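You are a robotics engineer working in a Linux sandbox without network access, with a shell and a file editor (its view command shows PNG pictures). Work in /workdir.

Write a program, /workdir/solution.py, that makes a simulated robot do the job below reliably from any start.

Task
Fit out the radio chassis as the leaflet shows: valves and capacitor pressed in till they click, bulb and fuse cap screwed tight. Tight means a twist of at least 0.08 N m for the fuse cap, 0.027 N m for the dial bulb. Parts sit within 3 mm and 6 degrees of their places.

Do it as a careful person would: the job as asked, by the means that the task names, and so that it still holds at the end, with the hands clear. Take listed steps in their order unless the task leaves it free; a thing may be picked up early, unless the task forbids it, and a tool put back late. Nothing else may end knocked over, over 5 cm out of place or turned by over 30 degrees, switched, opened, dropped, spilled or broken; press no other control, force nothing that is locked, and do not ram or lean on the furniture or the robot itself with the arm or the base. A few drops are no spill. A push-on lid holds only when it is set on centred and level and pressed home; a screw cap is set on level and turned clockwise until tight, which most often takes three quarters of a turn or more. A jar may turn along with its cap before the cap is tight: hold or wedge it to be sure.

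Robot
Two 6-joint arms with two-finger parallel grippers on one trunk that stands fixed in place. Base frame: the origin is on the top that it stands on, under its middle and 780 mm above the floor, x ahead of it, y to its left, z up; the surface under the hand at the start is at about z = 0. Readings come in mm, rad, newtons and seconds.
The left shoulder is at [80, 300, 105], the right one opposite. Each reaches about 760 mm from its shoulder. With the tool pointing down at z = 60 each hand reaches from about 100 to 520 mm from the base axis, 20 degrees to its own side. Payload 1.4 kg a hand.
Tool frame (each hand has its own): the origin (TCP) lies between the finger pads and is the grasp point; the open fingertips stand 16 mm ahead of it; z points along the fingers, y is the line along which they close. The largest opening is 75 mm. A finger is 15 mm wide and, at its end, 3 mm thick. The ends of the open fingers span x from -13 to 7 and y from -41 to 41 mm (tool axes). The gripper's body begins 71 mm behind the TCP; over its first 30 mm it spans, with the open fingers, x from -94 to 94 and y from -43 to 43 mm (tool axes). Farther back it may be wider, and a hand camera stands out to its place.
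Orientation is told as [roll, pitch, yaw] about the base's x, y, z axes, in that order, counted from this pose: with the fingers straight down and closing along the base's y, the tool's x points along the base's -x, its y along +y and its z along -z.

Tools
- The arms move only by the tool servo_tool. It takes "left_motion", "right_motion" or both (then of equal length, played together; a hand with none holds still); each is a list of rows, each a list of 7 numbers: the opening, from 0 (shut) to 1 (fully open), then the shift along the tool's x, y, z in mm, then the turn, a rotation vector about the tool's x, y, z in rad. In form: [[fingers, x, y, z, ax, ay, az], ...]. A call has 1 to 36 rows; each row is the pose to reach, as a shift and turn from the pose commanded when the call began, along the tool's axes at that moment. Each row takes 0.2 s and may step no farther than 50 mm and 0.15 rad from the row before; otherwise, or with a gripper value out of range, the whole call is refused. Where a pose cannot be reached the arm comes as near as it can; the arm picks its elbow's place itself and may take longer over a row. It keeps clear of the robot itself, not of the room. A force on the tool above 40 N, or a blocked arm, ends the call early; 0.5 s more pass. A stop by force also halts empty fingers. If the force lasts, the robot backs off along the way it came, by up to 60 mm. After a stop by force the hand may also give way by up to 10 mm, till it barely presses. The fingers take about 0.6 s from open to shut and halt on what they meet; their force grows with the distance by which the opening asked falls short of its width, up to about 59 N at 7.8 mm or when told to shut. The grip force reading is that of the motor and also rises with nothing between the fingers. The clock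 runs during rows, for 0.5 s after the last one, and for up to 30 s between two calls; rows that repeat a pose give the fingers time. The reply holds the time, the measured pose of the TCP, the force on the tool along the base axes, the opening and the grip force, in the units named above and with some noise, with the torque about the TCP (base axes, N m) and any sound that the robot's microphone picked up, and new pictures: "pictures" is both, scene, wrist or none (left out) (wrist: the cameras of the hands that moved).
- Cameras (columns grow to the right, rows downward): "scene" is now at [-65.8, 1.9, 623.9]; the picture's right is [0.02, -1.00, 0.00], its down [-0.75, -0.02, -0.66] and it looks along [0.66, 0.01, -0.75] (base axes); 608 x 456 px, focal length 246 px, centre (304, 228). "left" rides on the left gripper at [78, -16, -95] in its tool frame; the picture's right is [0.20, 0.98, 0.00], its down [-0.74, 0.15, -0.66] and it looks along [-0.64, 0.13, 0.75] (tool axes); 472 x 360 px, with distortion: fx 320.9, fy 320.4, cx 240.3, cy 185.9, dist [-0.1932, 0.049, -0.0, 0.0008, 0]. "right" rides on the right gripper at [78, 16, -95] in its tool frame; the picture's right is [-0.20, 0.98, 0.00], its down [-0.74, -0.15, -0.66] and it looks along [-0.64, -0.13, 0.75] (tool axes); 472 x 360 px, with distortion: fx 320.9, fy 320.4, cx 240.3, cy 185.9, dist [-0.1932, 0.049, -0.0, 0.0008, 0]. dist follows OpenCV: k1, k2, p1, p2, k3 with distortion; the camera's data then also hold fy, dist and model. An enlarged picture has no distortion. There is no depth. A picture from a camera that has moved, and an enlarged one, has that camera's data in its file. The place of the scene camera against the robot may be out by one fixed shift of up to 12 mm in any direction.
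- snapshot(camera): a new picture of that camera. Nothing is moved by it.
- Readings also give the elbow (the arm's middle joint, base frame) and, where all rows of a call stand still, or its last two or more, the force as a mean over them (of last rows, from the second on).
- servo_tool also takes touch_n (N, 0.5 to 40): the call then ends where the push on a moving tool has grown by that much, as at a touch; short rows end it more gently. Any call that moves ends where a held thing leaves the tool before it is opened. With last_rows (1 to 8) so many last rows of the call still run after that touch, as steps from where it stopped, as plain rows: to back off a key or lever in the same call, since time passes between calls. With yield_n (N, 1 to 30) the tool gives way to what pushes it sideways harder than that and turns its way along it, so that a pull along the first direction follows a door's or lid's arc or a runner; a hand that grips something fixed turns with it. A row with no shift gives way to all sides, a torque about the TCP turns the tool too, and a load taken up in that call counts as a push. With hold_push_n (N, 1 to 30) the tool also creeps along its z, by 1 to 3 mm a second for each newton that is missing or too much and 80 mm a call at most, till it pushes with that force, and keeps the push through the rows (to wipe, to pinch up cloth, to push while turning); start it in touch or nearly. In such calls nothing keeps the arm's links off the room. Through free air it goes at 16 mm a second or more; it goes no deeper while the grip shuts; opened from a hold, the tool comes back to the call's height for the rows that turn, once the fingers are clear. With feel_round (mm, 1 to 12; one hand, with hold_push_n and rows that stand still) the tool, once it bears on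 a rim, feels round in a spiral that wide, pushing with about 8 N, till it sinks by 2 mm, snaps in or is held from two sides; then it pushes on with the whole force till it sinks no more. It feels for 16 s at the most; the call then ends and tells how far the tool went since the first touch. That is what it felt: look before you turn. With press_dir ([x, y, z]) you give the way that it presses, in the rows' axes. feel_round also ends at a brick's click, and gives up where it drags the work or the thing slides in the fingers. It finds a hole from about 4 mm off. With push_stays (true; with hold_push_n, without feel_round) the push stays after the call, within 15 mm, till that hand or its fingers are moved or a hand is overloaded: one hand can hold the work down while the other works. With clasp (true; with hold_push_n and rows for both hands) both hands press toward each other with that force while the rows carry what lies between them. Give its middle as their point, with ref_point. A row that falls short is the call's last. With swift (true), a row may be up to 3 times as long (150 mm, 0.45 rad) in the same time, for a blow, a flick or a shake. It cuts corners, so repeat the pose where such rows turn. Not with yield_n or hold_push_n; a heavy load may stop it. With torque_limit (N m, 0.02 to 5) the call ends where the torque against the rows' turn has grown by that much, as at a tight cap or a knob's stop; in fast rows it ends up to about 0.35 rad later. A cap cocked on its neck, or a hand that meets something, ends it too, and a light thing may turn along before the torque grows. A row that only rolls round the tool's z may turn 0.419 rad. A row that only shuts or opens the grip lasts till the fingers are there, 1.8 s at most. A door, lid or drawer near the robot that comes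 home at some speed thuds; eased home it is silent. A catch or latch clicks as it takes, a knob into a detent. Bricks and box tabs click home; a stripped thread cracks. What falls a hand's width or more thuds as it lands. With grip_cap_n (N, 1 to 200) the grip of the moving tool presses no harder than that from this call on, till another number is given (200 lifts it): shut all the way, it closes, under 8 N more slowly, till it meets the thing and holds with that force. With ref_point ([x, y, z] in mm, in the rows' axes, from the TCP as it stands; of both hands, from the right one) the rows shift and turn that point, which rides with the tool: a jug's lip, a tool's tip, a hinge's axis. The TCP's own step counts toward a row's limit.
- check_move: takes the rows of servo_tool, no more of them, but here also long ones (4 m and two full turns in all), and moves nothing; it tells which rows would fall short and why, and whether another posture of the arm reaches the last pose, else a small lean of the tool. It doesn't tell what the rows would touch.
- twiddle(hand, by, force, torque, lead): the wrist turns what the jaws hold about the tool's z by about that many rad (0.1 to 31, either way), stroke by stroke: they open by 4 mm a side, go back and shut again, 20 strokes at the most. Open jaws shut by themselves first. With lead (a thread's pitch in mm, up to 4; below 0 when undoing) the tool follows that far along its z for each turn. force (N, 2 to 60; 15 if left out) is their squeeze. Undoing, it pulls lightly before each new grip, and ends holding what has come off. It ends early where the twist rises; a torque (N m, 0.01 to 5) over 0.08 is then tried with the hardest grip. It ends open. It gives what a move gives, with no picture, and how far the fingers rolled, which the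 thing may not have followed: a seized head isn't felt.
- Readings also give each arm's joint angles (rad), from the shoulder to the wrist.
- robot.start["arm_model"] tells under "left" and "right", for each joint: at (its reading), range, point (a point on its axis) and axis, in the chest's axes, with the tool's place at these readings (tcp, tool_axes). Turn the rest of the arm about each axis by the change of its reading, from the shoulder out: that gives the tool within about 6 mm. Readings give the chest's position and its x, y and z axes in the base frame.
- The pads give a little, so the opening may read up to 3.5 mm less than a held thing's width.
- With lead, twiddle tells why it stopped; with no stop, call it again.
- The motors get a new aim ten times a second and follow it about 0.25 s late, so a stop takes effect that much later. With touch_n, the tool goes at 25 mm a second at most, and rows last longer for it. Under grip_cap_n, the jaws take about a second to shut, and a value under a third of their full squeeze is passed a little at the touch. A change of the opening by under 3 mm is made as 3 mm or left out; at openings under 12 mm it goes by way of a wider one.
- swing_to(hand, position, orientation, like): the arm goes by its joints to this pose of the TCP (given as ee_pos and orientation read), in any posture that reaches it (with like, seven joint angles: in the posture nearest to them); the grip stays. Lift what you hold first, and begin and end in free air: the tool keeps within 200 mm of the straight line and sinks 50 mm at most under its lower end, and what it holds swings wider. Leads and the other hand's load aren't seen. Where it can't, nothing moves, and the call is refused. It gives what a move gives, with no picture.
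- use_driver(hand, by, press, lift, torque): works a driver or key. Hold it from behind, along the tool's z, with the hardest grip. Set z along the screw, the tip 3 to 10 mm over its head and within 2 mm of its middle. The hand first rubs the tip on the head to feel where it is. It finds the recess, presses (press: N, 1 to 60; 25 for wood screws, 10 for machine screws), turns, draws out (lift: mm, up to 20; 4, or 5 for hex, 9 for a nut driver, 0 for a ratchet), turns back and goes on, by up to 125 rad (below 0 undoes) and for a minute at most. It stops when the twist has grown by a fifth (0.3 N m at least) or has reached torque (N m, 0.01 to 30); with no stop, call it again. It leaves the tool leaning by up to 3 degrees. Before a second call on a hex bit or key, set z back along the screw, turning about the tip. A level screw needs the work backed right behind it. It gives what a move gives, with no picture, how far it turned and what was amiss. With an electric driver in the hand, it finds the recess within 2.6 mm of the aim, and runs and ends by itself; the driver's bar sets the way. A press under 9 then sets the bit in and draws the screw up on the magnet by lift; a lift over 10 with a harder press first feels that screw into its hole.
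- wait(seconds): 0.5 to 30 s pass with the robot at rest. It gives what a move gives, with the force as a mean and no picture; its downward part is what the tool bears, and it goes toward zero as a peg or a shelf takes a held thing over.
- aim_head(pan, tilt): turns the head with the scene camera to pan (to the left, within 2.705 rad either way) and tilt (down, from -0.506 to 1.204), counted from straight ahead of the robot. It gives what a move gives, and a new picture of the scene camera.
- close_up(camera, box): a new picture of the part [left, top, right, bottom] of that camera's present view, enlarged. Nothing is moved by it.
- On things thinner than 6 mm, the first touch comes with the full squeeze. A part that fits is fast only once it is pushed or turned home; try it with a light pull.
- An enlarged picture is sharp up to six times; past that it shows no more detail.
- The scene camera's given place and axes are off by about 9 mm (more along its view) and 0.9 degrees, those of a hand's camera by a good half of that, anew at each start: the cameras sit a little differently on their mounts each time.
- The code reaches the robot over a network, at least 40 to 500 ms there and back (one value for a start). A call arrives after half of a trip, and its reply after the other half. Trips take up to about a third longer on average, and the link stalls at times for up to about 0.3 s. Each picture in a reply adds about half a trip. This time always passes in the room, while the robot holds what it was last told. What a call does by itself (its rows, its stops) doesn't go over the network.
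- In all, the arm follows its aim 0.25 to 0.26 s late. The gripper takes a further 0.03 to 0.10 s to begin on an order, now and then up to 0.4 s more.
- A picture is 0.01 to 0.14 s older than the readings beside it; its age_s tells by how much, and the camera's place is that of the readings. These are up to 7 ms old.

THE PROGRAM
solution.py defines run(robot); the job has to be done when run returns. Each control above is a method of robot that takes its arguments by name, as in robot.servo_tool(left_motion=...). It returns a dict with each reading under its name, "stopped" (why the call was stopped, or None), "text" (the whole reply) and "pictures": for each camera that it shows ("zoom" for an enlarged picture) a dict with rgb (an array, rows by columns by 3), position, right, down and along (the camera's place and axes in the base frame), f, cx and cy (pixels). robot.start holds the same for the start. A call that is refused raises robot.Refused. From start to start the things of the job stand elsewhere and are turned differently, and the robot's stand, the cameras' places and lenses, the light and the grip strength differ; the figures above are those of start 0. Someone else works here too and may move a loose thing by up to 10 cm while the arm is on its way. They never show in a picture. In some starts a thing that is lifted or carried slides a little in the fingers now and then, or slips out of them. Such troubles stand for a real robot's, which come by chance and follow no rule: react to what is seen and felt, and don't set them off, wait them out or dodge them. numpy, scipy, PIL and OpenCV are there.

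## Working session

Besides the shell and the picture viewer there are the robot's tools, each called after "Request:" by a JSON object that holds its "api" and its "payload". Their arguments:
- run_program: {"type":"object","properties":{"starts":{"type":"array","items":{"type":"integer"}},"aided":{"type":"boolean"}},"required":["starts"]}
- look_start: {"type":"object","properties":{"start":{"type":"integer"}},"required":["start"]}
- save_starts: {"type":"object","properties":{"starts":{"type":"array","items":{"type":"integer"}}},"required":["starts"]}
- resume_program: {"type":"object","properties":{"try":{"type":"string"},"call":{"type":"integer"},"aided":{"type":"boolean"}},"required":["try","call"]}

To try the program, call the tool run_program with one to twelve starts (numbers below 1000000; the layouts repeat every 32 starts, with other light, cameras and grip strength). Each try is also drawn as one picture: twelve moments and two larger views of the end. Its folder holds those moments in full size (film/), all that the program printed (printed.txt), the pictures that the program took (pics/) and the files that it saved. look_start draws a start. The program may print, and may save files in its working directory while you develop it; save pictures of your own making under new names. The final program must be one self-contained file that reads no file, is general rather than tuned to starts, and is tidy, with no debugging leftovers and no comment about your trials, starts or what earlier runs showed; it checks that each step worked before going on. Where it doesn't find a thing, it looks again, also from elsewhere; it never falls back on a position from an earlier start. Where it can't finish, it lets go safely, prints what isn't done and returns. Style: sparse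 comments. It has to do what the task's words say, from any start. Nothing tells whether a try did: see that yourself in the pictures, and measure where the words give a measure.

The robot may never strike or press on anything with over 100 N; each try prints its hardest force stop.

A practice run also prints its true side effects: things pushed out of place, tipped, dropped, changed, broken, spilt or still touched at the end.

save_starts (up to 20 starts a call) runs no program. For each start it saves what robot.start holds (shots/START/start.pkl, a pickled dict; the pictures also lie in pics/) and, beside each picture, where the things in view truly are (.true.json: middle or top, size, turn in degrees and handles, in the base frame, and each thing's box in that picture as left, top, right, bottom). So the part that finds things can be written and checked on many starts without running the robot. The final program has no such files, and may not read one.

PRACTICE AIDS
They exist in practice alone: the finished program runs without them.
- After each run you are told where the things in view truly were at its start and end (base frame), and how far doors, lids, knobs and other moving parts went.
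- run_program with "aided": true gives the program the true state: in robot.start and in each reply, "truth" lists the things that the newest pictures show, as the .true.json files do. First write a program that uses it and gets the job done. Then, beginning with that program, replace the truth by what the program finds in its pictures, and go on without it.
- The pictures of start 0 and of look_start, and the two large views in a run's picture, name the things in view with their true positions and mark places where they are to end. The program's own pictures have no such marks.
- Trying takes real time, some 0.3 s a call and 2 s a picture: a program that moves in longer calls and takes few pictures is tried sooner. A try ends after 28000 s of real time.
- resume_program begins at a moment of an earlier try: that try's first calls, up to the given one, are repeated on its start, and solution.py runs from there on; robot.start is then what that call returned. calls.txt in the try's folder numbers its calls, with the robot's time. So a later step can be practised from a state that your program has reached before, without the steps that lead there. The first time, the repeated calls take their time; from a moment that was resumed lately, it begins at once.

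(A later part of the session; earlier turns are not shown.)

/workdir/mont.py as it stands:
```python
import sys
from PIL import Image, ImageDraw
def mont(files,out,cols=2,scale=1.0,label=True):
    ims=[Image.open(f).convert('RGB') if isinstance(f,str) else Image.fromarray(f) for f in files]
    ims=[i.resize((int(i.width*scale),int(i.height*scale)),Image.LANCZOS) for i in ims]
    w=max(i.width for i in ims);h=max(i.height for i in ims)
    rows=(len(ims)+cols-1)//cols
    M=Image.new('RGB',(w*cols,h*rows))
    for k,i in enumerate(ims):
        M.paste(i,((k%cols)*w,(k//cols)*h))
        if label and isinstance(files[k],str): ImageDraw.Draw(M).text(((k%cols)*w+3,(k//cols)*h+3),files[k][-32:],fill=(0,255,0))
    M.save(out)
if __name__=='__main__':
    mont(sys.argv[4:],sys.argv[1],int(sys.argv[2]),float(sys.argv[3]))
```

Request:
{"api": "run_program", "payload": {"starts": [208,209,210,211,212,213,214,215]}}

```text
start 208: the program ran to its end; ended at 1574 s after 842 calls; force stops 0; side effects: none; picture: runs/032_start208/film.png
truly, at the start (base frame, mm): radio chassis middle [384.0, -80.0, 59.0], turned -90.0 degrees; screening can middle [390.0, 135.0, 44.0], turned -90.0 degrees; screening can middle [540.0, 243.0, 17.0], turned 91.0 degrees; screening can middle [390.0, -295.0, 44.0], turned -90.0 degrees; silver coil middle [400.0, 226.0, 37.0], turned 25.0 degrees; copper coil middle [403.0, -407.0, 37.0], turned 122.0 degrees; fuse cartridge middle [315.0, -295.0, 27.0], turned -90.0 degrees; small valve middle [252.0, -107.0, 11.0], turned 178.0 degrees; small valve middle [311.0, 233.0, 20.0], turned 27.0 degrees; small valve middle [376.0, 349.0, 11.0], turned 154.0 degrees; large valve middle [465.0, 135.0, 55.0], turned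 -90.0 degrees; red valve middle [465.0, -295.0, 49.0], turned -90.0 degrees; blue capacitor middle [477.0, -504.0, 15.0], turned -88.0 degrees; fuse cap middle [358.0, -479.0, 15.0], turned -154.0 degrees; dial bulb middle [289.0, -352.0, 17.0], turned 134.0 degrees; radio board middle [390.0, -80.0, 9.0], turned -90.0 degrees
truly, at the end (base frame, mm): radio chassis middle [384.0, -80.0, 59.0], turned -90.0 degrees; screening can middle [350.0, 45.0, 92.0], turned -126.0 degrees; screening can middle [350.0, -178.0, 92.0], turned -135.0 degrees; screening can middle [350.0, -67.0, 92.0], turned -46.0 degrees; silver coil middle [351.0, -10.0, 85.0], turned 0.0 degrees; copper coil middle [350.0, -123.0, 85.0], turned -179.0 degrees; small valve middle [350.0, -67.0, 88.0], turned 41.0 degrees; large valve middle [430.0, -37.0, 103.0], turned -110.0 degrees; red valve middle [430.0, -157.0, 97.0], turned -80.0 degrees; blue capacitor middle [430.0, -98.0, 91.0], turned -94.0 degrees; fuse cap middle [435.0, -215.0, 84.0], turned -107.0 degrees; dial bulb middle [382.0, -225.0, 74.0], turned -99.0 degrees; rechargeable battery middle [300.0, -540.0, 25.0], turned -71.0 degrees; battery middle [240.0, -540.0, 25.0], turned -48.0 degrees; rechargeable battery middle [300.0, -585.0, 25.0], turned -180.0 degrees; battery middle [240.0, -585.0, 25.0], turned 161.0 degrees
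truly, parts that move: number wheel turns from 0 (shut) to 270 (open) degrees: 0 at the start, 0 to 0 on the way, 0 at the end; coin counter switch slides from 0 (shut) to 25 (open) mm: 0 at the start, 0 to 0 on the way, 0 at the end
All 14 parts are fitted.

start 209: the program ran to its end; ended at 1425 s after 801 calls; force stops 0; side effects: none; picture: runs/032_start209/film.png
truly, at the start (base frame, mm): radio chassis middle [384.0, 20.0, 59.0], turned -90.0 degrees; screening can middle [390.0, 235.0, 44.0], turned -90.0 degrees; screening can middle [540.0, 376.0, 16.0], turned 90.0 degrees; screening can middle [394.0, -184.0, 44.0], turned -120.0 degrees; silver coil middle [442.0, 370.0, 37.0], turned -178.0 degrees; copper coil middle [276.0, -222.0, 37.0], turned 89.0 degrees; fuse cartridge middle [324.0, -179.0, 27.0], turned -103.0 degrees; small valve middle [315.0, 235.0, 40.0], turned -90.0 degrees; small valve middle [374.0, 387.0, 20.0], turned 37.0 degrees; small valve middle [300.0, 438.0, 11.0], turned 159.0 degrees; large valve middle [465.0, 235.0, 55.0], turned -90.0 degrees; red valve middle [465.0, -195.0, 49.0], turned -90.0 degrees; blue capacitor middle [533.0, -312.0, 15.0], turned 4.0 degrees; fuse cap middle [378.0, -385.0, 15.0], turned -10.0 degrees; dial bulb middle [453.0, -232.0, 17.0], turned 2.0 degrees; rechargeable battery middle [300.0, -440.0, 25.0], turned -71.0 degrees
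truly, at the end (base frame, mm): radio chassis middle [384.0, 20.0, 59.0], turned -90.0 degrees; screening can middle [351.0, 145.0, 92.0], turned -112.0 degrees; screening can middle [351.0, -79.0, 92.0], turned -83.0 degrees; screening can middle [351.0, 33.0, 92.0], turned -110.0 degrees; silver coil middle [351.0, 89.0, 85.0], turned 180.0 degrees; copper coil middle [351.0, -23.0, 85.0], turned 90.0 degrees; small valve middle [350.0, 33.0, 88.0], turned 20.0 degrees; small valve middle [350.0, -79.0, 88.0], turned 14.0 degrees; large valve middle [430.0, 63.0, 103.0], turned -105.0 degrees; red valve middle [430.0, -57.0, 97.0], turned -97.0 degrees; blue capacitor middle [430.0, 2.0, 91.0], turned 29.0 degrees; fuse cap middle [435.0, -115.0, 84.0], turned 17.0 degrees; dial bulb middle [382.0, -125.0, 74.0], turned -156.0 degrees; rechargeable battery middle [300.0, -440.0, 25.0], turned -71.0 degrees; battery middle [240.0, -440.0, 25.0], turned -48.0 degrees; rechargeable battery middle [300.0, -485.0, 25.0], turned -180.0 degrees
truly, parts that move: number wheel turns from 0 (shut) to 270 (open) degrees: 0 at the start, 0 to 0 on the way, 0 at the end; coin counter switch slides from 0 (shut) to 25 (open) mm: 0 at the start, 0 to 0 on the way, 0 at the end
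All 14 parts are fitted.

start 210: the program ran to its end; ended at 1769 s after 946 calls; force stops 0; side effects: none; picture: runs/032_start210/film.png
truly, at the start (base frame, mm): radio chassis middle [384.0, -80.0, 59.0], turned -90.0 degrees; screening can middle [400.0, 116.0, 44.0], turned -173.0 degrees; screening can middle [229.0, 273.0, 35.0], turned 89.0 degrees; screening can middle [413.0, -294.0, 44.0], turned -46.0 degrees; silver coil middle [315.0, 221.0, 37.0], turned 175.0 degrees; copper coil middle [208.0, -478.0, 28.0], turned -73.0 degrees; fuse cartridge middle [251.0, -213.0, 6.0], turned 89.0 degrees; small valve middle [189.0, 180.0, 11.0], turned -87.0 degrees; small valve middle [454.0, 290.0, 19.0], turned -177.0 degrees; small valve middle [409.0, 199.0, 20.0], turned -73.0 degrees; large valve middle [465.0, 135.0, 55.0], turned -90.0 degrees; red valve middle [465.0, -295.0, 49.0], turned -90.0 degrees; blue capacitor middle [417.0, -453.0, 24.0], turned 0.0 degrees; fuse cap middle [322.0, -481.0, 13.0], turned 177.0 degrees; dial bulb middle [245.0, -352.0, 8.0], turned -126.0 degrees; radio board middle [390.0, -80.0, 9.0], turned -90.0 degrees
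truly, at the end (base frame, mm): radio chassis middle [384.0, -80.0, 59.0], turned -90.0 degrees; screening can middle [351.0, -179.0, 92.0], turned 157.0 degrees; screening can middle [351.0, 46.0, 92.0], turned 26.0 degrees; screening can middle [350.0, -67.0, 92.0], turned -24.0 degrees; silver coil middle [351.0, -11.0, 85.0], turned 179.0 degrees; copper coil middle [350.0, -123.0, 85.0], turned 0.0 degrees; small valve middle [351.0, 45.0, 88.0], turned 23.0 degrees; small valve middle [350.0, -179.0, 88.0], turned -68.0 degrees; large valve middle [430.0, -37.0, 103.0], turned -121.0 degrees; red valve middle [430.0, -157.0, 97.0], turned -75.0 degrees; blue capacitor middle [430.0, -98.0, 91.0], turned 98.0 degrees; fuse cap middle [435.0, -215.0, 84.0], turned -113.0 degrees; dial bulb middle [382.0, -225.0, 74.0], turned 152.0 degrees; battery middle [240.0, -540.0, 25.0], turned -48.0 degrees; rechargeable battery middle [300.0, -540.0, 25.0], turned -71.0 degrees; battery middle [240.0, -585.0, 25.0], turned 161.0 degrees
truly, parts that move: number wheel turns from 0 (shut) to 270 (open) degrees: 0 at the start, 0 to 0 on the way, 0 at the end; coin counter switch slides from 0 (shut) to 25 (open) mm: 0 at the start, 0 to 0 on the way, 0 at the end
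Setback with the small valve: the small valve is not where it was
All 14 parts are fitted.

start 211: the program ran to its end; ended at 1686 s after 894 calls; force stops 0; side effects: none; picture: runs/032_start211/film.png
truly, at the start (base frame, mm): radio chassis middle [384.0, -80.0, 59.0], turned -90.0 degrees; screening can middle [390.0, 135.0, 44.0], turned -90.0 degrees; screening can middle [242.0, 327.0, 35.0], turned 178.0 degrees; screening can middle [403.0, -285.0, 44.0], turned 47.0 degrees; silver coil middle [287.0, 188.0, 37.0], turned -125.0 degrees; copper coil middle [481.0, -358.0, 37.0], turned -14.0 degrees; fuse cartridge middle [266.0, -217.0, 18.0], turned -61.0 degrees; small valve middle [183.0, 103.0, 11.0], turned -39.0 degrees; small valve middle [358.0, 261.0, 20.0], turned -29.0 degrees; small valve middle [452.0, 310.0, 11.0], turned 94.0 degrees; large valve middle [465.0, 135.0, 55.0], turned -90.0 degrees; red valve middle [465.0, -295.0, 49.0], turned -90.0 degrees; blue capacitor middle [605.0, -438.0, 15.0], turned 171.0 degrees; fuse cap middle [351.0, -447.0, 24.0], turned 124.0 degrees; dial bulb middle [219.0, -377.0, 8.0], turned -36.0 degrees; battery middle [240.0, -540.0, 25.0], turned -48.0 degrees
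truly, at the end (base frame, mm): radio chassis middle [383.0, -80.0, 59.0], turned -90.0 degrees; screening can middle [350.0, 45.0, 92.0], turned -95.0 degrees; screening can middle [350.0, -179.0, 92.0], turned 158.0 degrees; screening can middle [350.0, -67.0, 92.0], turned 79.0 degrees; silver coil middle [350.0, -11.0, 85.0], turned -90.0 degrees; copper coil middle [350.0, -123.0, 85.0], turned 0.0 degrees; small valve middle [350.0, 45.0, 88.0], turned -48.0 degrees; small valve middle [350.0, -179.0, 88.0], turned -14.0 degrees; large valve middle [430.0, -38.0, 103.0], turned -119.0 degrees; red valve middle [430.0, -158.0, 97.0], turned -71.0 degrees; blue capacitor middle [430.0, -99.0, 91.0], turned 49.0 degrees; fuse cap middle [434.0, -216.0, 84.0], turned 162.0 degrees; dial bulb middle [381.0, -225.0, 74.0], turned -127.0 degrees; battery middle [240.0, -540.0, 25.0], turned -48.0 degrees; rechargeable battery middle [300.0, -540.0, 25.0], turned -71.0 degrees; battery middle [240.0, -585.0, 25.0], turned 161.0 degrees
truly, parts that move: number wheel turns from 0 (shut) to 270 (open) degrees: 0 at the start, 0 to 0 on the way, 0 at the end; coin counter switch slides from 0 (shut) to 25 (open) mm: 0 at the start, 0 to 0 on the way, 0 at the end; embosser lever turns from 0 (shut) to 35 (open) degrees: -0 at the start, -0 to -0 on the way, -0 at the end
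Setback with the small valve: the right arm does not get there
All 14 parts are fitted.

start 212: the program ran to its end; ended at 1717 s after 982 calls; force stops 0; side effects: none; picture: runs/032_start212/film.png
truly, at the start (base frame, mm): radio chassis middle [384.0, -80.0, 59.0], turned -90.0 degrees; screening can middle [390.0, 135.0, 44.0], turned -90.0 degrees; screening can middle [240.0, 221.0, 16.0], turned 90.0 degrees; screening can middle [390.0, -295.0, 44.0], turned -90.0 degrees; silver coil middle [455.0, 226.0, 37.0], turned -139.0 degrees; copper coil middle [190.0, -443.0, 28.0], turned -146.0 degrees; fuse cartridge middle [295.0, -271.0, 27.0], turned 78.0 degrees; small valve middle [253.0, 82.0, 16.0], turned -129.0 degrees; small valve middle [325.0, 329.0, 11.0], turned -153.0 degrees; small valve middle [527.0, 261.0, 15.0], turned -72.0 degrees; large valve middle [448.0, 115.0, 28.0], turned -5.0 degrees; red valve middle [465.0, -295.0, 49.0], turned -90.0 degrees; blue capacitor middle [237.0, -360.0, 15.0], turned -8.0 degrees; fuse cap middle [390.0, -453.0, 24.0], turned -129.0 degrees; dial bulb middle [441.0, -471.0, 8.0], turned 30.0 degrees; radio board middle [390.0, -80.0, 9.0], turned -90.0 degrees
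truly, at the end (base frame, mm): radio chassis middle [384.0, -80.0, 59.0], turned -90.0 degrees; screening can middle [351.0, 45.0, 92.0], turned -131.0 degrees; screening can middle [351.0, -179.0, 92.0], turned 136.0 degrees; screening can middle [350.0, -67.0, 92.0], turned -51.0 degrees; silver coil middle [351.0, -11.0, 85.0], turned -90.0 degrees; copper coil middle [351.0, -123.0, 85.0], turned -180.0 degrees; small valve middle [350.0, 45.0, 88.0], turned 56.0 degrees; small valve middle [350.0, -179.0, 88.0], turned 23.0 degrees; large valve middle [430.0, -37.0, 103.0], turned -40.0 degrees; red valve middle [430.0, -157.0, 97.0], turned -70.0 degrees; blue capacitor middle [430.0, -98.0, 91.0], turned 70.0 degrees; fuse cap middle [436.0, -215.0, 84.0], turned -90.0 degrees; dial bulb middle [383.0, -225.0, 74.0], turned -93.0 degrees; rechargeable battery middle [300.0, -540.0, 25.0], turned -71.0 degrees; battery middle [240.0, -540.0, 25.0], turned -48.0 degrees; rechargeable battery middle [300.0, -585.0, 25.0], turned -180.0 degrees
truly, parts that move: number wheel turns from 0 (shut) to 270 (open) degrees: 0 at the start, 0 to 0 on the way, 0 at the end; coin counter switch slides from 0 (shut) to 25 (open) mm: 0 at the start, 0 to 0 on the way, 0 at the end
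Setback with the capacitor: the capacitor is not where it was
Setback with the screening can: the left arm does not get there
All 14 parts are fitted.

start 213: the program ran to its end; ended at 1702 s after 884 calls; force stops 0; side effects: none; picture: runs/032_start213/film.png
truly, at the start (base frame, mm): radio chassis middle [334.0, 20.0, 59.0], turned -90.0 degrees; screening can middle [340.0, 235.0, 44.0], turned -90.0 degrees; screening can middle [333.0, 476.0, 35.0], turned -162.0 degrees; screening can middle [295.0, -195.0, 44.0], turned 104.0 degrees; silver coil middle [332.0, 350.0, 37.0], turned -42.0 degrees; copper coil middle [478.0, -236.0, 28.0], turned -33.0 degrees; fuse cartridge middle [248.0, -189.0, 27.0], turned -179.0 degrees; small valve middle [178.0, 293.0, 11.0], turned 110.0 degrees; small valve middle [386.0, 293.0, 20.0], turned 83.0 degrees; small valve middle [513.0, 335.0, 11.0], turned -172.0 degrees; large valve middle [415.0, 235.0, 55.0], turned -90.0 degrees; red valve middle [415.0, -195.0, 49.0], turned -90.0 degrees; blue capacitor middle [355.0, -240.0, 24.0], turned 87.0 degrees; fuse cap middle [316.0, -354.0, 24.0], turned 145.0 degrees; dial bulb middle [195.0, -345.0, 8.0], turned -134.0 degrees; number wheel middle [455.0, -470.0, 52.0], turned to 0.0 degrees (shut 0.0, open 270.0)
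truly, at the end (base frame, mm): radio chassis middle [334.0, 20.0, 59.0], turned -90.0 degrees; screening can middle [301.0, 145.0, 92.0], turned -107.0 degrees; screening can middle [301.0, 33.0, 92.0], turned 127.0 degrees; screening can middle [301.0, -79.0, 92.0], turned 127.0 degrees; silver coil middle [301.0, 89.0, 85.0], turned -91.0 degrees; copper coil middle [301.0, -24.0, 85.0], turned -90.0 degrees; small valve middle [301.0, 33.0, 88.0], turned -10.0 degrees; small valve middle [301.0, 145.0, 88.0], turned 44.0 degrees; large valve middle [381.0, 63.0, 103.0], turned -104.0 degrees; red valve middle [381.0, -57.0, 97.0], turned -97.0 degrees; blue capacitor middle [381.0, 2.0, 91.0], turned 19.0 degrees; fuse cap middle [386.0, -115.0, 84.0], turned -172.0 degrees; dial bulb middle [333.0, -125.0, 74.0], turned 157.0 degrees; rechargeable battery middle [250.0, -440.0, 25.0], turned -71.0 degrees; battery middle [190.0, -440.0, 25.0], turned -48.0 degrees; rechargeable battery middle [250.0, -485.0, 25.0], turned -180.0 degrees
truly, parts that move: number wheel turns from 0 (shut) to 270 (open) degrees: 0 at the start, 0 to 0 on the way, 0 at the end; coin counter switch slides from 0 (shut) to 25 (open) mm: 0 at the start, 0 to 0 on the way, 0 at the end
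All 14 parts are fitted.

start 214: the program ran to its end; ended at 1650 s after 887 calls; force stops 0; side effects: none; picture: runs/032_start214/film.png
truly, at the start (base frame, mm): radio chassis middle [384.0, 20.0, 59.0], turned -90.0 degrees; screening can middle [390.0, 235.0, 44.0], turned -90.0 degrees; screening can middle [395.0, 364.0, 44.0], turned -117.0 degrees; screening can middle [390.0, -195.0, 44.0], turned -90.0 degrees; silver coil middle [256.0, 369.0, 28.0], turned 40.0 degrees; copper coil middle [444.0, -408.0, 13.0], turned 0.0 degrees; fuse cartridge middle [320.0, -170.0, 27.0], turned 33.0 degrees; small valve middle [349.0, 210.0, 20.0], turned -176.0 degrees; small valve middle [366.0, 435.0, 11.0], turned 0.0 degrees; small valve middle [557.0, 278.0, 11.0], turned 179.0 degrees; large valve middle [465.0, 235.0, 55.0], turned -90.0 degrees; red valve middle [465.0, -195.0, 49.0], turned -90.0 degrees; blue capacitor middle [453.0, -296.0, 24.0], turned 117.0 degrees; fuse cap middle [288.0, -342.0, 24.0], turned -53.0 degrees; dial bulb middle [279.0, -212.0, 17.0], turned -154.0 degrees; rechargeable battery middle [300.0, -440.0, 25.0], turned -71.0 degrees
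truly, at the end (base frame, mm): radio chassis middle [384.0, 20.0, 59.0], turned -90.0 degrees; screening can middle [351.0, 145.0, 92.0], turned -102.0 degrees; screening can middle [351.0, 33.0, 92.0], turned -166.0 degrees; screening can middle [350.0, -79.0, 92.0], turned -76.0 degrees; silver coil middle [351.0, 89.0, 85.0], turned 0.0 degrees; copper coil middle [350.0, -23.0, 85.0], turned -90.0 degrees; small valve middle [350.0, -79.0, 88.0], turned 52.0 degrees; small valve middle [350.0, 145.0, 88.0], turned 11.0 degrees; small valve middle [350.0, 33.0, 88.0], turned -71.0 degrees; large valve middle [430.0, 63.0, 103.0], turned -114.0 degrees; red valve middle [430.0, -57.0, 97.0], turned -95.0 degrees; blue capacitor middle [430.0, 2.0, 91.0], turned -12.0 degrees; fuse cap middle [435.0, -115.0, 84.0], turned -16.0 degrees; dial bulb middle [382.0, -125.0, 74.0], turned 114.0 degrees; rechargeable battery middle [300.0, -440.0, 25.0], turned -71.0 degrees; battery middle [240.0, -440.0, 25.0], turned -48.0 degrees
truly, parts that move: number wheel turns from 0 (shut) to 270 (open) degrees: 0 at the start, 0 to 0 on the way, 0 at the end; coin counter switch slides from 0 (shut) to 25 (open) mm: 0 at the start, 0 to 0 on the way, 0 at the end
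All 14 parts are fitted.

start 215: the program ran to its end; ended at 1535 s after 880 calls; force stops 0; side effects: none; picture: runs/032_start215/film.png
truly, at the start (base frame, mm): radio chassis middle [384.0, -80.0, 59.0], turned -90.0 degrees; screening can middle [390.0, 135.0, 44.0], turned -90.0 degrees; screening can middle [455.0, 292.0, 44.0], turned -10.0 degrees; screening can middle [373.0, -291.0, 44.0], turned 29.0 degrees; silver coil middle [199.0, 288.0, 28.0], turned 62.0 degrees; copper coil middle [523.0, -396.0, 28.0], turned -111.0 degrees; fuse cartridge middle [315.0, -295.0, 27.0], turned -90.0 degrees; small valve middle [226.0, 80.0, 11.0], turned -57.0 degrees; small valve middle [346.0, 161.0, 20.0], turned 21.0 degrees; small valve middle [249.0, 314.0, 11.0], turned -17.0 degrees; large valve middle [465.0, 135.0, 55.0], turned -90.0 degrees; red valve middle [465.0, -295.0, 49.0], turned -90.0 degrees; blue capacitor middle [456.0, -426.0, 24.0], turned -16.0 degrees; fuse cap middle [380.0, -444.0, 24.0], turned 73.0 degrees; dial bulb middle [283.0, -363.0, 17.0], turned 75.0 degrees; radio board middle [390.0, -80.0, 9.0], turned -90.0 degrees
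truly, at the end (base frame, mm): radio chassis middle [384.0, -80.0, 59.0], turned -90.0 degrees; screening can middle [350.0, -179.0, 92.0], turned -114.0 degrees; screening can middle [351.0, 45.0, 92.0], turned -50.0 degrees; screening can middle [350.0, -67.0, 92.0], turned 66.0 degrees; silver coil middle [350.0, -11.0, 85.0], turned 0.0 degrees; copper coil middle [350.0, -123.0, 85.0], turned -90.0 degrees; small valve middle [351.0, 45.0, 88.0], turned 9.0 degrees; large valve middle [430.0, -37.0, 103.0], turned -112.0 degrees; red valve middle [430.0, -157.0, 97.0], turned -83.0 degrees; blue capacitor middle [430.0, -98.0, 91.0], turned -99.0 degrees; fuse cap middle [435.0, -215.0, 84.0], turned 95.0 degrees; dial bulb middle [382.0, -225.0, 74.0], turned -148.0 degrees; rechargeable battery middle [300.0, -540.0, 25.0], turned -71.0 degrees; battery middle [240.0, -540.0, 25.0], turned -48.0 degrees; rechargeable battery middle [300.0, -585.0, 25.0], turned -180.0 degrees; battery middle [240.0, -585.0, 25.0], turned 161.0 degrees
truly, parts that move: number wheel turns from 0 (shut) to 270 (open) degrees: 0 at the start, 0 to 0 on the way, 0 at the end; coin counter switch slides from 0 (shut) to 25 (open) mm: 0 at the start, 0 to 0 on the way, 0 at the end
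Setback with the capacitor: the capacitor is not where it was
All 14 parts are fitted.
```

```bash
cd /workdir && ./py mont.py tmp/a.png 4 0.7 $(for s in 208 209 210 211 212 213 214 215; do ls runs/032_start$s/pics/*_zoom.png | sort -t/ -k4 -n | tail -1; done)
```

```text
(no output)
```

Request:
{"api": "run_program", "payload": {"starts": [216,217,218,219,220,221,222,223]}}

```text
start 216: the program ran to its end; ended at 2074 s after 1005 calls; force stops 0; side effects: none; picture: runs/033_start216/film.png
truly, at the start (base frame, mm): radio chassis middle [384.0, -80.0, 59.0], turned -90.0 degrees; screening can middle [390.0, 135.0, 44.0], turned -90.0 degrees; screening can middle [221.0, 271.0, 35.0], turned 104.0 degrees; screening can middle [402.0, -283.0, 44.0], turned -163.0 degrees; silver coil middle [299.0, 185.0, 37.0], turned -87.0 degrees; copper coil middle [479.0, -356.0, 37.0], turned -151.0 degrees; fuse cartridge middle [315.0, -295.0, 27.0], turned -90.0 degrees; small valve middle [290.0, 134.0, 20.0], turned 117.0 degrees; small valve middle [458.0, 276.0, 20.0], turned -99.0 degrees; small valve middle [381.0, 341.0, 11.0], turned 76.0 degrees; large valve middle [465.0, 135.0, 55.0], turned -90.0 degrees; red valve middle [465.0, -295.0, 49.0], turned -90.0 degrees; blue capacitor middle [230.0, -398.0, 15.0], turned 36.0 degrees; fuse cap middle [390.0, -451.0, 24.0], turned 4.0 degrees; dial bulb middle [429.0, -425.0, 17.0], turned -27.0 degrees; radio board middle [390.0, -80.0, 9.0], turned -90.0 degrees
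truly, at the end (base frame, mm): radio chassis middle [384.0, -80.0, 59.0], turned -90.0 degrees; screening can middle [351.0, 45.0, 92.0], turned -128.0 degrees; screening can middle [351.0, -179.0, 92.0], turned 57.0 degrees; screening can middle [351.0, -67.0, 92.0], turned -128.0 degrees; silver coil middle [351.0, -11.0, 85.0], turned -90.0 degrees; copper coil middle [350.0, -123.0, 85.0], turned -180.0 degrees; small valve middle [350.0, -67.0, 88.0], turned 74.0 degrees; small valve middle [351.0, 45.0, 88.0], turned 0.0 degrees; large valve middle [431.0, -37.0, 103.0], turned -120.0 degrees; red valve middle [430.0, -157.0, 97.0], turned -80.0 degrees; blue capacitor middle [430.0, -98.0, 91.0], turned -149.0 degrees; fuse cap middle [435.0, -215.0, 84.0], turned 60.0 degrees; dial bulb middle [382.0, -225.0, 74.0], turned -104.0 degrees; battery middle [240.0, -540.0, 25.0], turned -48.0 degrees; rechargeable battery middle [300.0, -540.0, 25.0], turned -71.0 degrees; battery middle [240.0, -585.0, 25.0], turned 161.0 degrees
truly, parts that move: number wheel turns from 0 (shut) to 270 (open) degrees: 0 at the start, 0 to 0 on the way, 0 at the end; coin counter switch slides from 0 (shut) to 25 (open) mm: 0 at the start, 0 to 0 on the way, 0 at the end
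Setback with the capacitor: the capacitor is not where it was
Setback with the capacitor: the right arm was stopped: stopped in row 6 (right hand): the held thing left the tool; the commanded pose is now the measured one
All 14 parts are fitted.

start 217: the program ran to its end; ended at 1691 s after 893 calls; force stops 0; side effects: none; picture: runs/033_start217/film.png
truly, at the start (base frame, mm): radio chassis middle [384.0, -80.0, 59.0], turned -90.0 degrees; screening can middle [390.0, 135.0, 44.0], turned -90.0 degrees; screening can middle [448.0, 336.0, 17.0], turned -5.0 degrees; screening can middle [365.0, -293.0, 44.0], turned -89.0 degrees; silver coil middle [283.0, 338.0, 13.0], turned 96.0 degrees; copper coil middle [237.0, -363.0, 28.0], turned -132.0 degrees; fuse cartridge middle [315.0, -295.0, 27.0], turned -90.0 degrees; small valve middle [329.0, 113.0, 20.0], turned -170.0 degrees; small valve middle [490.0, 283.0, 20.0], turned -124.0 degrees; small valve middle [279.0, 235.0, 19.0], turned 57.0 degrees; large valve middle [465.0, 135.0, 55.0], turned -90.0 degrees; red valve middle [465.0, -295.0, 49.0], turned -90.0 degrees; blue capacitor middle [406.0, -424.0, 24.0], turned 55.0 degrees; fuse cap middle [337.0, -449.0, 24.0], turned -70.0 degrees; radio board middle [390.0, -80.0, 9.0], turned -90.0 degrees; radio leaflet middle [605.0, -80.0, 133.0], turned -90.0 degrees
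truly, at the end (base frame, mm): radio chassis middle [384.0, -80.0, 59.0], turned -90.0 degrees; screening can middle [351.0, 45.0, 92.0], turned -81.0 degrees; screening can middle [351.0, -179.0, 92.0], turned 161.0 degrees; screening can middle [351.0, -66.0, 92.0], turned -55.0 degrees; silver coil middle [351.0, -11.0, 85.0], turned 180.0 degrees; copper coil middle [351.0, -123.0, 85.0], turned -90.0 degrees; small valve middle [351.0, 45.0, 88.0], turned 62.0 degrees; large valve middle [431.0, -37.0, 103.0], turned -113.0 degrees; red valve middle [431.0, -157.0, 97.0], turned -68.0 degrees; blue capacitor middle [431.0, -98.0, 91.0], turned -37.0 degrees; fuse cap middle [436.0, -215.0, 84.0], turned -28.0 degrees; dial bulb middle [383.0, -225.0, 74.0], turned -135.0 degrees; rechargeable battery middle [300.0, -540.0, 25.0], turned -71.0 degrees; battery middle [240.0, -540.0, 25.0], turned -48.0 degrees; rechargeable battery middle [300.0, -585.0, 25.0], turned -180.0 degrees; battery middle [240.0, -585.0, 25.0], turned 161.0 degrees
truly, parts that move: number wheel turns from 0 (shut) to 270 (open) degrees: 0 at the start, 0 to 0 on the way, 0 at the end; coin counter switch slides from 0 (shut) to 25 (open) mm: 0 at the start, 0 to 0 on the way, 0 at the end
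Setback with the small valve: the small valve is not where it was
All 14 parts are fitted.

start 218: the program ran to its end; ended at 2708 s after 1147 calls; force stops 0; side effects: none; picture: runs/033_start218/film.png
truly, at the start (base frame, mm): radio chassis middle [384.0, -80.0, 59.0], turned -90.0 degrees; screening can middle [393.0, 118.0, 44.0], turned -132.0 degrees; screening can middle [419.0, 358.0, 17.0], turned 1.0 degrees; screening can middle [390.0, -295.0, 44.0], turned -90.0 degrees; silver coil middle [270.0, 327.0, 28.0], turned -11.0 degrees; copper coil middle [451.0, -357.0, 37.0], turned 8.0 degrees; fuse cartridge middle [315.0, -295.0, 27.0], turned -90.0 degrees; small valve middle [304.0, 109.0, 20.0], turned -125.0 degrees; small valve middle [227.0, 354.0, 11.0], turned -43.0 degrees; small valve middle [576.0, 178.0, 11.0], turned 179.0 degrees; large valve middle [457.0, 126.0, 28.0], turned -134.0 degrees; red valve middle [465.0, -295.0, 49.0], turned -90.0 degrees; blue capacitor middle [486.0, -427.0, 24.0], turned -115.0 degrees; fuse cap middle [242.0, -430.0, 13.0], turned -82.0 degrees; dial bulb middle [221.0, -399.0, 8.0], turned -117.0 degrees; battery middle [240.0, -540.0, 25.0], turned -48.0 degrees
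truly, at the end (base frame, mm): radio chassis middle [383.0, -80.0, 59.0], turned -90.0 degrees; screening can middle [393.0, 118.0, 44.0], turned -133.0 degrees; screening can middle [419.0, 358.0, 17.0], turned 1.0 degrees; screening can middle [390.0, -295.0, 44.0], turned -90.0 degrees; silver coil middle [270.0, 327.0, 28.0], turned -11.0 degrees; copper coil middle [451.0, -357.0, 37.0], turned 8.0 degrees; fuse cartridge middle [321.0, -293.0, 30.0], turned -82.0 degrees; small valve middle [304.0, 109.0, 20.0], turned -125.0 degrees; small valve middle [227.0, 354.0, 11.0], turned -43.0 degrees; small valve middle [576.0, 178.0, 11.0], turned 179.0 degrees; large valve middle [457.0, 126.0, 28.0], turned -134.0 degrees; red valve middle [465.0, -295.0, 49.0], turned -90.0 degrees; blue capacitor middle [486.0, -427.0, 24.0], turned -115.0 degrees; fuse cap middle [242.0, -430.0, 13.0], turned -82.0 degrees; dial bulb middle [382.0, -225.0, 74.0], turned -115.0 degrees; rechargeable battery middle [300.0, -540.0, 25.0], turned -71.0 degrees
truly, parts that move: number wheel turns from 0 (shut) to 270 (open) degrees: 0 at the start, 0 to 0 on the way, 0 at the end; coin counter switch slides from 0 (shut) to 25 (open) mm: 0 at the start, 0 to 0 on the way, 0 at the end; embosser lever turns from 0 (shut) to 35 (open) degrees: -0 at the start, -0 to -0 on the way, -0 at the end
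Setback with the fuse: the fuse is not where it was
Setback with the fuse: no fuse was found
Setback with the fuse: no fuse was found
Setback with the fuse: no fuse was found
Setback with the fuse: no fuse was found
Setback with the fuse: no fuse was found
Setback with the fuse: no fuse was found
Setback with the fuse: no fuse was found
Giving up: the fuse does not get home
Not done: fuse into the socket "fuse"
Not done: fuse cap into the socket "fuse"
Not done: large valve into the socket "large valve"
Not done: capacitor into the socket "capacitor"
Not done: red valve into the socket "red valve"
Not done: small valve into the socket "left"
Not done: small valve into the socket "middle"
Not done: small valve into the socket "right"
Not done: screening can into the socket "left"
Not done: screening can into the socket "middle"
Not done: screening can into the socket "right"
Not done: copper coil into the socket "copper coil"
Not done: silver coil into the socket "silver coil"

start 219: the program ran to its end; ended at 2533 s after 1078 calls; force stops 0; side effects: none; picture: runs/033_start219/film.png
truly, at the start (base frame, mm): radio chassis middle [384.0, -80.0, 59.0], turned -90.0 degrees; screening can middle [390.0, 135.0, 44.0], turned -90.0 degrees; screening can middle [196.0, 313.0, 35.0], turned 56.0 degrees; screening can middle [390.0, -295.0, 44.0], turned -90.0 degrees; silver coil middle [351.0, 206.0, 37.0], turned -20.0 degrees; copper coil middle [419.0, -378.0, 37.0], turned 25.0 degrees; fuse cartridge middle [315.0, -295.0, 27.0], turned -90.0 degrees; small valve middle [321.0, 124.0, 20.0], turned -52.0 degrees; small valve middle [436.0, 322.0, 11.0], turned 93.0 degrees; small valve middle [223.0, 292.0, 11.0], turned 123.0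 degrees; large valve middle [465.0, 135.0, 55.0], turned -90.0 degrees; red valve middle [439.0, -301.0, 24.0], turned -149.0 degrees; blue capacitor middle [493.0, -421.0, 24.0], turned 87.0 degrees; radio board middle [390.0, -80.0, 9.0], turned -90.0 degrees; radio leaflet middle [605.0, -80.0, 133.0], turned -90.0 degrees; number wheel middle [505.0, -570.0, 52.0], turned to 0.0 degrees (shut 0.0, open 270.0)
truly, at the end (base frame, mm): radio chassis middle [384.0, -80.0, 59.0], turned -90.0 degrees; screening can middle [390.0, 135.0, 44.0], turned -90.0 degrees; screening can middle [196.0, 313.0, 35.0], turned 56.0 degrees; screening can middle [185.0, -79.0, 35.0], turned -40.0 degrees; silver coil middle [351.0, 206.0, 37.0], turned -20.0 degrees; copper coil middle [419.0, -378.0, 37.0], turned 25.0 degrees; small valve middle [350.0, -67.0, 88.0], turned -37.0 degrees; small valve middle [351.0, 45.0, 88.0], turned 133.0 degrees; small valve middle [123.0, -182.0, 31.0], turned 18.0 degrees; large valve middle [430.0, -37.0, 103.0], turned -114.0 degrees; red valve middle [430.0, -157.0, 97.0], turned -174.0 degrees; blue capacitor middle [430.0, -98.0, 91.0], turned -11.0 degrees; fuse cap middle [435.0, -215.0, 84.0], turned 74.0 degrees; dial bulb middle [382.0, -225.0, 74.0], turned -133.0 degrees; rechargeable battery middle [300.0, -540.0, 25.0], turned -71.0 degrees; battery middle [240.0, -540.0, 25.0], turned -48.0 degrees
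truly, parts that move: number wheel turns from 0 (shut) to 270 (open) degrees: 0 at the start, 0 to 0 on the way, 0 at the end; coin counter switch slides from 0 (shut) to 25 (open) mm: 0 at the start, 0 to 0 on the way, 0 at the end
Setback with the small valve: the left arm does not get there
Setback with the small valve: the left arm does not get there
Setback with the small valve: the left arm does not get there
Setback with the small valve: the small valve cannot be got at
Setback with the small valve: the small valve cannot be got at
Setback with the small valve: the small valve cannot be got at
Setback with the small valve: the small valve cannot be got at
Setback with the small valve: the small valve cannot be got at
Setback with the small valve: the small valve cannot be got at
Setback with the small valve: the small valve cannot be got at
Setback with the small valve: the small valve cannot be got at
Giving up: the small valve does not get home
Not done: small valve into the socket "right"
Not done: screening can into the socket "left"
Not done: screening can into the socket "middle"
Not done: screening can into the socket "right"
Not done: copper coil into the socket "copper coil"
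Not done: silver coil into the socket "silver coil"

start 220: the program ran to its end; ended at 1607 s after 936 calls; force stops 0; side effects: none; picture: runs/033_start220/film.png
truly, at the start (base frame, mm): radio chassis middle [383.0, -80.0, 59.0], turned -90.0 degrees; screening can middle [390.0, 135.0, 44.0], turned -90.0 degrees; screening can middle [545.0, 178.0, 17.0], turned -94.0 degrees; screening can middle [398.0, -283.0, 44.0], turned 167.0 degrees; silver coil middle [402.0, 347.0, 13.0], turned 142.0 degrees; copper coil middle [345.0, -363.0, 37.0], turned 148.0 degrees; fuse cartridge middle [297.0, -278.0, 27.0], turned 136.0 degrees; small valve middle [220.0, 84.0, 11.0], turned 37.0 degrees; small valve middle [356.0, 248.0, 20.0], turned 2.0 degrees; small valve middle [338.0, 356.0, 11.0], turned 102.0 degrees; large valve middle [452.0, 123.0, 28.0], turned -81.0 degrees; red valve middle [465.0, -295.0, 49.0], turned -90.0 degrees; blue capacitor middle [502.0, -433.0, 24.0], turned -138.0 degrees; dial bulb middle [421.0, -450.0, 17.0], turned 45.0 degrees; radio board middle [390.0, -80.0, 9.0], turned -90.0 degrees; rechargeable battery middle [300.0, -540.0, 25.0], turned -71.0 degrees
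truly, at the end (base frame, mm): radio chassis middle [384.0, -80.0, 59.0], turned -90.0 degrees; screening can middle [351.0, 45.0, 92.0], turned -130.0 degrees; screening can middle [350.0, -179.0, 92.0], turned 42.0 degrees; screening can middle [350.0, -67.0, 92.0], turned -176.0 degrees; silver coil middle [351.0, -11.0, 85.0], turned 90.0 degrees; copper coil middle [351.0, -123.0, 85.0], turned 180.0 degrees; small valve middle [350.0, -179.0, 88.0], turned -92.0 degrees; small valve middle [351.0, 45.0, 88.0], turned 75.0 degrees; large valve middle [430.0, -37.0, 103.0], turned -24.0 degrees; red valve middle [430.0, -157.0, 97.0], turned -79.0 degrees; blue capacitor middle [430.0, -98.0, 91.0], turned -25.0 degrees; fuse cap middle [435.0, -215.0, 84.0], turned -26.0 degrees; dial bulb middle [382.0, -225.0, 74.0], turned 99.0 degrees; rechargeable battery middle [300.0, -540.0, 25.0], turned -71.0 degrees; battery middle [240.0, -540.0, 25.0], turned -48.0 degrees; rechargeable battery middle [300.0, -585.0, 25.0], turned -180.0 degrees
truly, parts that move: number wheel turns from 0 (shut) to 270 (open) degrees: 0 at the start, 0 to 0 on the way, 0 at the end; coin counter switch slides from 0 (shut) to 25 (open) mm: 0 at the start, 0 to 0 on the way, 0 at the end
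All 14 parts are fitted.

start 221: the program ran to its end; ended at 2678 s after 1157 calls; force stops 0; side effects: none; picture: runs/033_start221/film.png
truly, at the start (base frame, mm): radio chassis middle [384.0, -80.0, 59.0], turned -90.0 degrees; screening can middle [390.0, 135.0, 44.0], turned -90.0 degrees; screening can middle [444.0, 361.0, 35.0], turned 142.0 degrees; screening can middle [390.0, -295.0, 44.0], turned -90.0 degrees; silver coil middle [451.0, 234.0, 37.0], turned -178.0 degrees; fuse cartridge middle [315.0, -295.0, 27.0], turned -90.0 degrees; small valve middle [298.0, 126.0, 20.0], turned 106.0 degrees; small valve middle [373.0, 341.0, 11.0], turned -8.0 degrees; small valve middle [353.0, 310.0, 16.0], turned -1.0 degrees; large valve middle [465.0, 135.0, 55.0], turned -90.0 degrees; red valve middle [444.0, -293.0, 24.0], turned 163.0 degrees; blue capacitor middle [476.0, -452.0, 24.0], turned -154.0 degrees; dial bulb middle [417.0, -421.0, 17.0], turned -176.0 degrees; radio board middle [390.0, -80.0, 9.0], turned -90.0 degrees; rechargeable battery middle [300.0, -540.0, 25.0], turned -71.0 degrees; radio leaflet middle [605.0, -80.0, 133.0], turned -90.0 degrees
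truly, at the end (base frame, mm): radio chassis middle [383.0, -80.0, 59.0], turned -90.0 degrees; screening can middle [390.0, 135.0, 44.0], turned -90.0 degrees; screening can middle [444.0, 361.0, 35.0], turned 142.0 degrees; screening can middle [390.0, -295.0, 44.0], turned -90.0 degrees; silver coil middle [451.0, 234.0, 37.0], turned -178.0 degrees; copper coil middle [176.0, -391.0, 28.0], turned -116.0 degrees; fuse cartridge middle [324.0, -295.0, 29.0], turned -96.0 degrees; small valve middle [298.0, 126.0, 20.0], turned 106.0 degrees; small valve middle [373.0, 341.0, 11.0], turned -8.0 degrees; small valve middle [353.0, 310.0, 16.0], turned -1.0 degrees; large valve middle [465.0, 135.0, 55.0], turned -90.0 degrees; red valve middle [444.0, -293.0, 24.0], turned 163.0 degrees; blue capacitor middle [476.0, -452.0, 24.0], turned -154.0 degrees; fuse cap middle [249.0, -401.0, 14.0], turned 88.0 degrees; dial bulb middle [382.0, -225.0, 74.0], turned -127.0 degrees; rechargeable battery middle [300.0, -540.0, 25.0], turned -71.0 degrees
truly, parts that move: number wheel turns from 0 (shut) to 270 (open) degrees: 0 at the start, 0 to 0 on the way, 0 at the end; coin counter switch slides from 0 (shut) to 25 (open) mm: 0 at the start, 0 to 0 on the way, 0 at the end
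Setback with the fuse: the fingers missed the fuse
Setback with the fuse: no fuse was found
Setback with the fuse: no fuse was found
Setback with the fuse: no fuse was found
Setback with the fuse: no fuse was found
Setback with the fuse: no fuse was found
Setback with the fuse: no fuse was found
Setback with the fuse: no fuse was found
Giving up: the fuse does not get home
Not done: fuse into the socket "fuse"
Not done: fuse cap into the socket "fuse"
Not done: large valve into the socket "large valve"
Not done: capacitor into the socket "capacitor"
Not done: red valve into the socket "red valve"
Not done: small valve into the socket "left"
Not done: small valve into the socket "middle"
Not done: small valve into the socket "right"
Not done: screening can into the socket "left"
Not done: screening can into the socket "middle"
Not done: screening can into the socket "right"
Not done: copper coil into the socket "copper coil"
Not done: silver coil into the socket "silver coil"

start 222: the program ran to its end; ended at 1550 s after 873 calls; force stops 0; side effects: none; picture: runs/033_start222/film.png
truly, at the start (base frame, mm): radio chassis middle [384.0, 70.0, 59.0], turned -90.0 degrees; screening can middle [390.0, 285.0, 44.0], turned -90.0 degrees; screening can middle [276.0, 352.0, 44.0], turned -18.0 degrees; screening can middle [390.0, -145.0, 44.0], turned -90.0 degrees; silver coil middle [413.0, 413.0, 37.0], turned 82.0 degrees; copper coil middle [525.0, -199.0, 28.0], turned -150.0 degrees; fuse cartridge middle [315.0, -145.0, 27.0], turned -90.0 degrees; small valve middle [261.0, 276.0, 11.0], turned -173.0 degrees; small valve middle [388.0, 503.0, 11.0], turned -135.0 degrees; small valve middle [213.0, 494.0, 11.0], turned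 118.0 degrees; large valve middle [465.0, 285.0, 55.0], turned -90.0 degrees; red valve middle [465.0, -145.0, 49.0], turned -90.0 degrees; blue capacitor middle [449.0, -238.0, 24.0], turned 134.0 degrees; fuse cap middle [308.0, -303.0, 24.0], turned 100.0 degrees; dial bulb middle [451.0, -319.0, 8.0], turned -166.0 degrees; rechargeable battery middle [300.0, -390.0, 25.0], turned -71.0 degrees
truly, at the end (base frame, mm): radio chassis middle [384.0, 70.0, 59.0], turned -90.0 degrees; screening can middle [350.0, 83.0, 92.0], turned -125.0 degrees; screening can middle [351.0, 195.0, 92.0], turned -46.0 degrees; screening can middle [350.0, -29.0, 92.0], turned -79.0 degrees; silver coil middle [351.0, 139.0, 85.0], turned 90.0 degrees; copper coil middle [351.0, 27.0, 85.0], turned 180.0 degrees; small valve middle [350.0, 195.0, 88.0], turned 38.0 degrees; large valve middle [430.0, 113.0, 103.0], turned -109.0 degrees; red valve middle [430.0, -7.0, 97.0], turned -80.0 degrees; blue capacitor middle [430.0, 52.0, 91.0], turned 18.0 degrees; fuse cap middle [435.0, -65.0, 84.0], turned 136.0 degrees; dial bulb middle [382.0, -75.0, 74.0], turned 113.0 degrees; rechargeable battery middle [300.0, -390.0, 25.0], turned -71.0 degrees; battery middle [240.0, -390.0, 25.0], turned -48.0 degrees; rechargeable battery middle [300.0, -435.0, 25.0], turned -180.0 degrees; battery middle [240.0, -435.0, 25.0], turned 161.0 degrees
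truly, parts that move: number wheel turns from 0 (shut) to 270 (open) degrees: 0 at the start, 0 to 0 on the way, 0 at the end; coin counter switch slides from 0 (shut) to 25 (open) mm: 0 at the start, 0 to 0 on the way, 0 at the end
All 14 parts are fitted.

start 223: the program ran to its end; ended at 1569 s after 791 calls; force stops 0; side effects: none; picture: runs/033_start223/film.png
truly, at the start (base frame, mm): radio chassis middle [384.0, 70.0, 59.0], turned -90.0 degrees; screening can middle [390.0, 285.0, 44.0], turned -90.0 degrees; screening can middle [458.0, 410.0, 44.0], turned -147.0 degrees; screening can middle [390.0, -145.0, 44.0], turned -90.0 degrees; silver coil middle [492.0, 505.0, 28.0], turned 115.0 degrees; copper coil middle [280.0, -200.0, 37.0], turned 88.0 degrees; fuse cartridge middle [266.0, -132.0, 18.0], turned 118.0 degrees; small valve middle [315.0, 285.0, 40.0], turned -90.0 degrees; small valve middle [186.0, 285.0, 11.0], turned -147.0 degrees; large valve middle [465.0, 285.0, 55.0], turned -90.0 degrees; red valve middle [465.0, -145.0, 49.0], turned -90.0 degrees; blue capacitor middle [475.0, -261.0, 24.0], turned -12.0 degrees; fuse cap middle [327.0, -295.0, 24.0], turned -144.0 degrees; dial bulb middle [396.0, -301.0, 17.0], turned 172.0 degrees; rechargeable battery middle [300.0, -390.0, 25.0], turned -71.0 degrees; rechargeable battery middle [300.0, -435.0, 25.0], turned -180.0 degrees
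truly, at the end (base frame, mm): radio chassis middle [384.0, 70.0, 59.0], turned -90.0 degrees; screening can middle [351.0, 196.0, 92.0], turned -99.0 degrees; screening can middle [350.0, 83.0, 92.0], turned 162.0 degrees; screening can middle [350.0, -29.0, 92.0], turned -67.0 degrees; silver coil middle [351.0, 139.0, 85.0], turned 90.0 degrees; copper coil middle [351.0, 27.0, 85.0], turned 90.0 degrees; large valve middle [431.0, 113.0, 103.0], turned -116.0 degrees; red valve middle [430.0, -7.0, 97.0], turned -102.0 degrees; blue capacitor middle [430.0, 52.0, 91.0], turned 15.0 degrees; fuse cap middle [435.0, -65.0, 84.0], turned -100.0 degrees; dial bulb middle [382.0, -75.0, 74.0], turned -147.0 degrees; battery middle [240.0, -390.0, 25.0], turned -48.0 degrees; rechargeable battery middle [300.0, -390.0, 25.0], turned -71.0 degrees; battery middle [240.0, -435.0, 25.0], turned 161.0 degrees; rechargeable battery middle [300.0, -435.0, 25.0], turned -180.0 degrees; battery middle [300.0, -480.0, 25.0], turned -157.0 degrees
truly, parts that move: number wheel turns from 0 (shut) to 270 (open) degrees: 0 at the start, 0 to 0 on the way, 0 at the end; coin counter switch slides from 0 (shut) to 25 (open) mm: 0 at the start, 0 to 0 on the way, 0 at the end
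All 14 parts are fitted.
```

```bash
cd /workdir && for s in 218 221; do ls runs/033_start$s; ls runs/033_start$s/pics | sort -n | sed -n '58,72p' | tr '\n' ' '; echo; done; sed -n '185,215p' runs/033_start221/calls.txt | tr '\n' ';'
```

```text
calls.txt
film
film.png
pics
printed.txt
solution.py
060_zoom.png 062_zoom.json 062_zoom.png 065_zoom.json 065_zoom.png 067_zoom.json 067_zoom.png 070_zoom.json 070_zoom.png 072_zoom.json 072_zoom.png 079_zoom.json 079_zoom.png 085_zoom.json 085_zoom.png 
calls.txt
film
film.png
pics
printed.txt
solution.py
059_zoom.png 062_zoom.json 062_zoom.png 064_zoom.json 064_zoom.png 066_zoom.json 066_zoom.png 069_zoom.json 069_zoom.png 076_zoom.json 076_zoom.png 080_zoom.json 080_zoom.png 083_zoom.json 083_zoom.png 
185 390.5 s servo_tool;186 392.4 s servo_tool;187 393.2 s servo_tool;188 394.8 s servo_tool;189 396.5 s servo_tool;190 397.5 s servo_tool;191 398.5 s servo_tool;192 399.7 s servo_tool;193 401.9 s servo_tool;194 402.0 s close_up;195 402.2 s close_up;196 406.7 s servo_tool;197 406.9 s close_up;198 407.0 s close_up;199 407.7 s close_up;200 410.5 s servo_tool;201 410.6 s close_up;202 412.6 s servo_tool;203 414.2 s servo_tool;204 415.2 s servo_tool;205 416.9 s servo_tool;206 417.0 s close_up;207 418.2 s servo_tool;208 420.0 s servo_tool;209 421.6 s servo_tool;210 423.0 s servo_tool;211 425.2 s servo_tool;212 426.4 s servo_tool;213 426.5 s close_up;214 428.6 s servo_tool;215 430.2 s servo_tool;
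```

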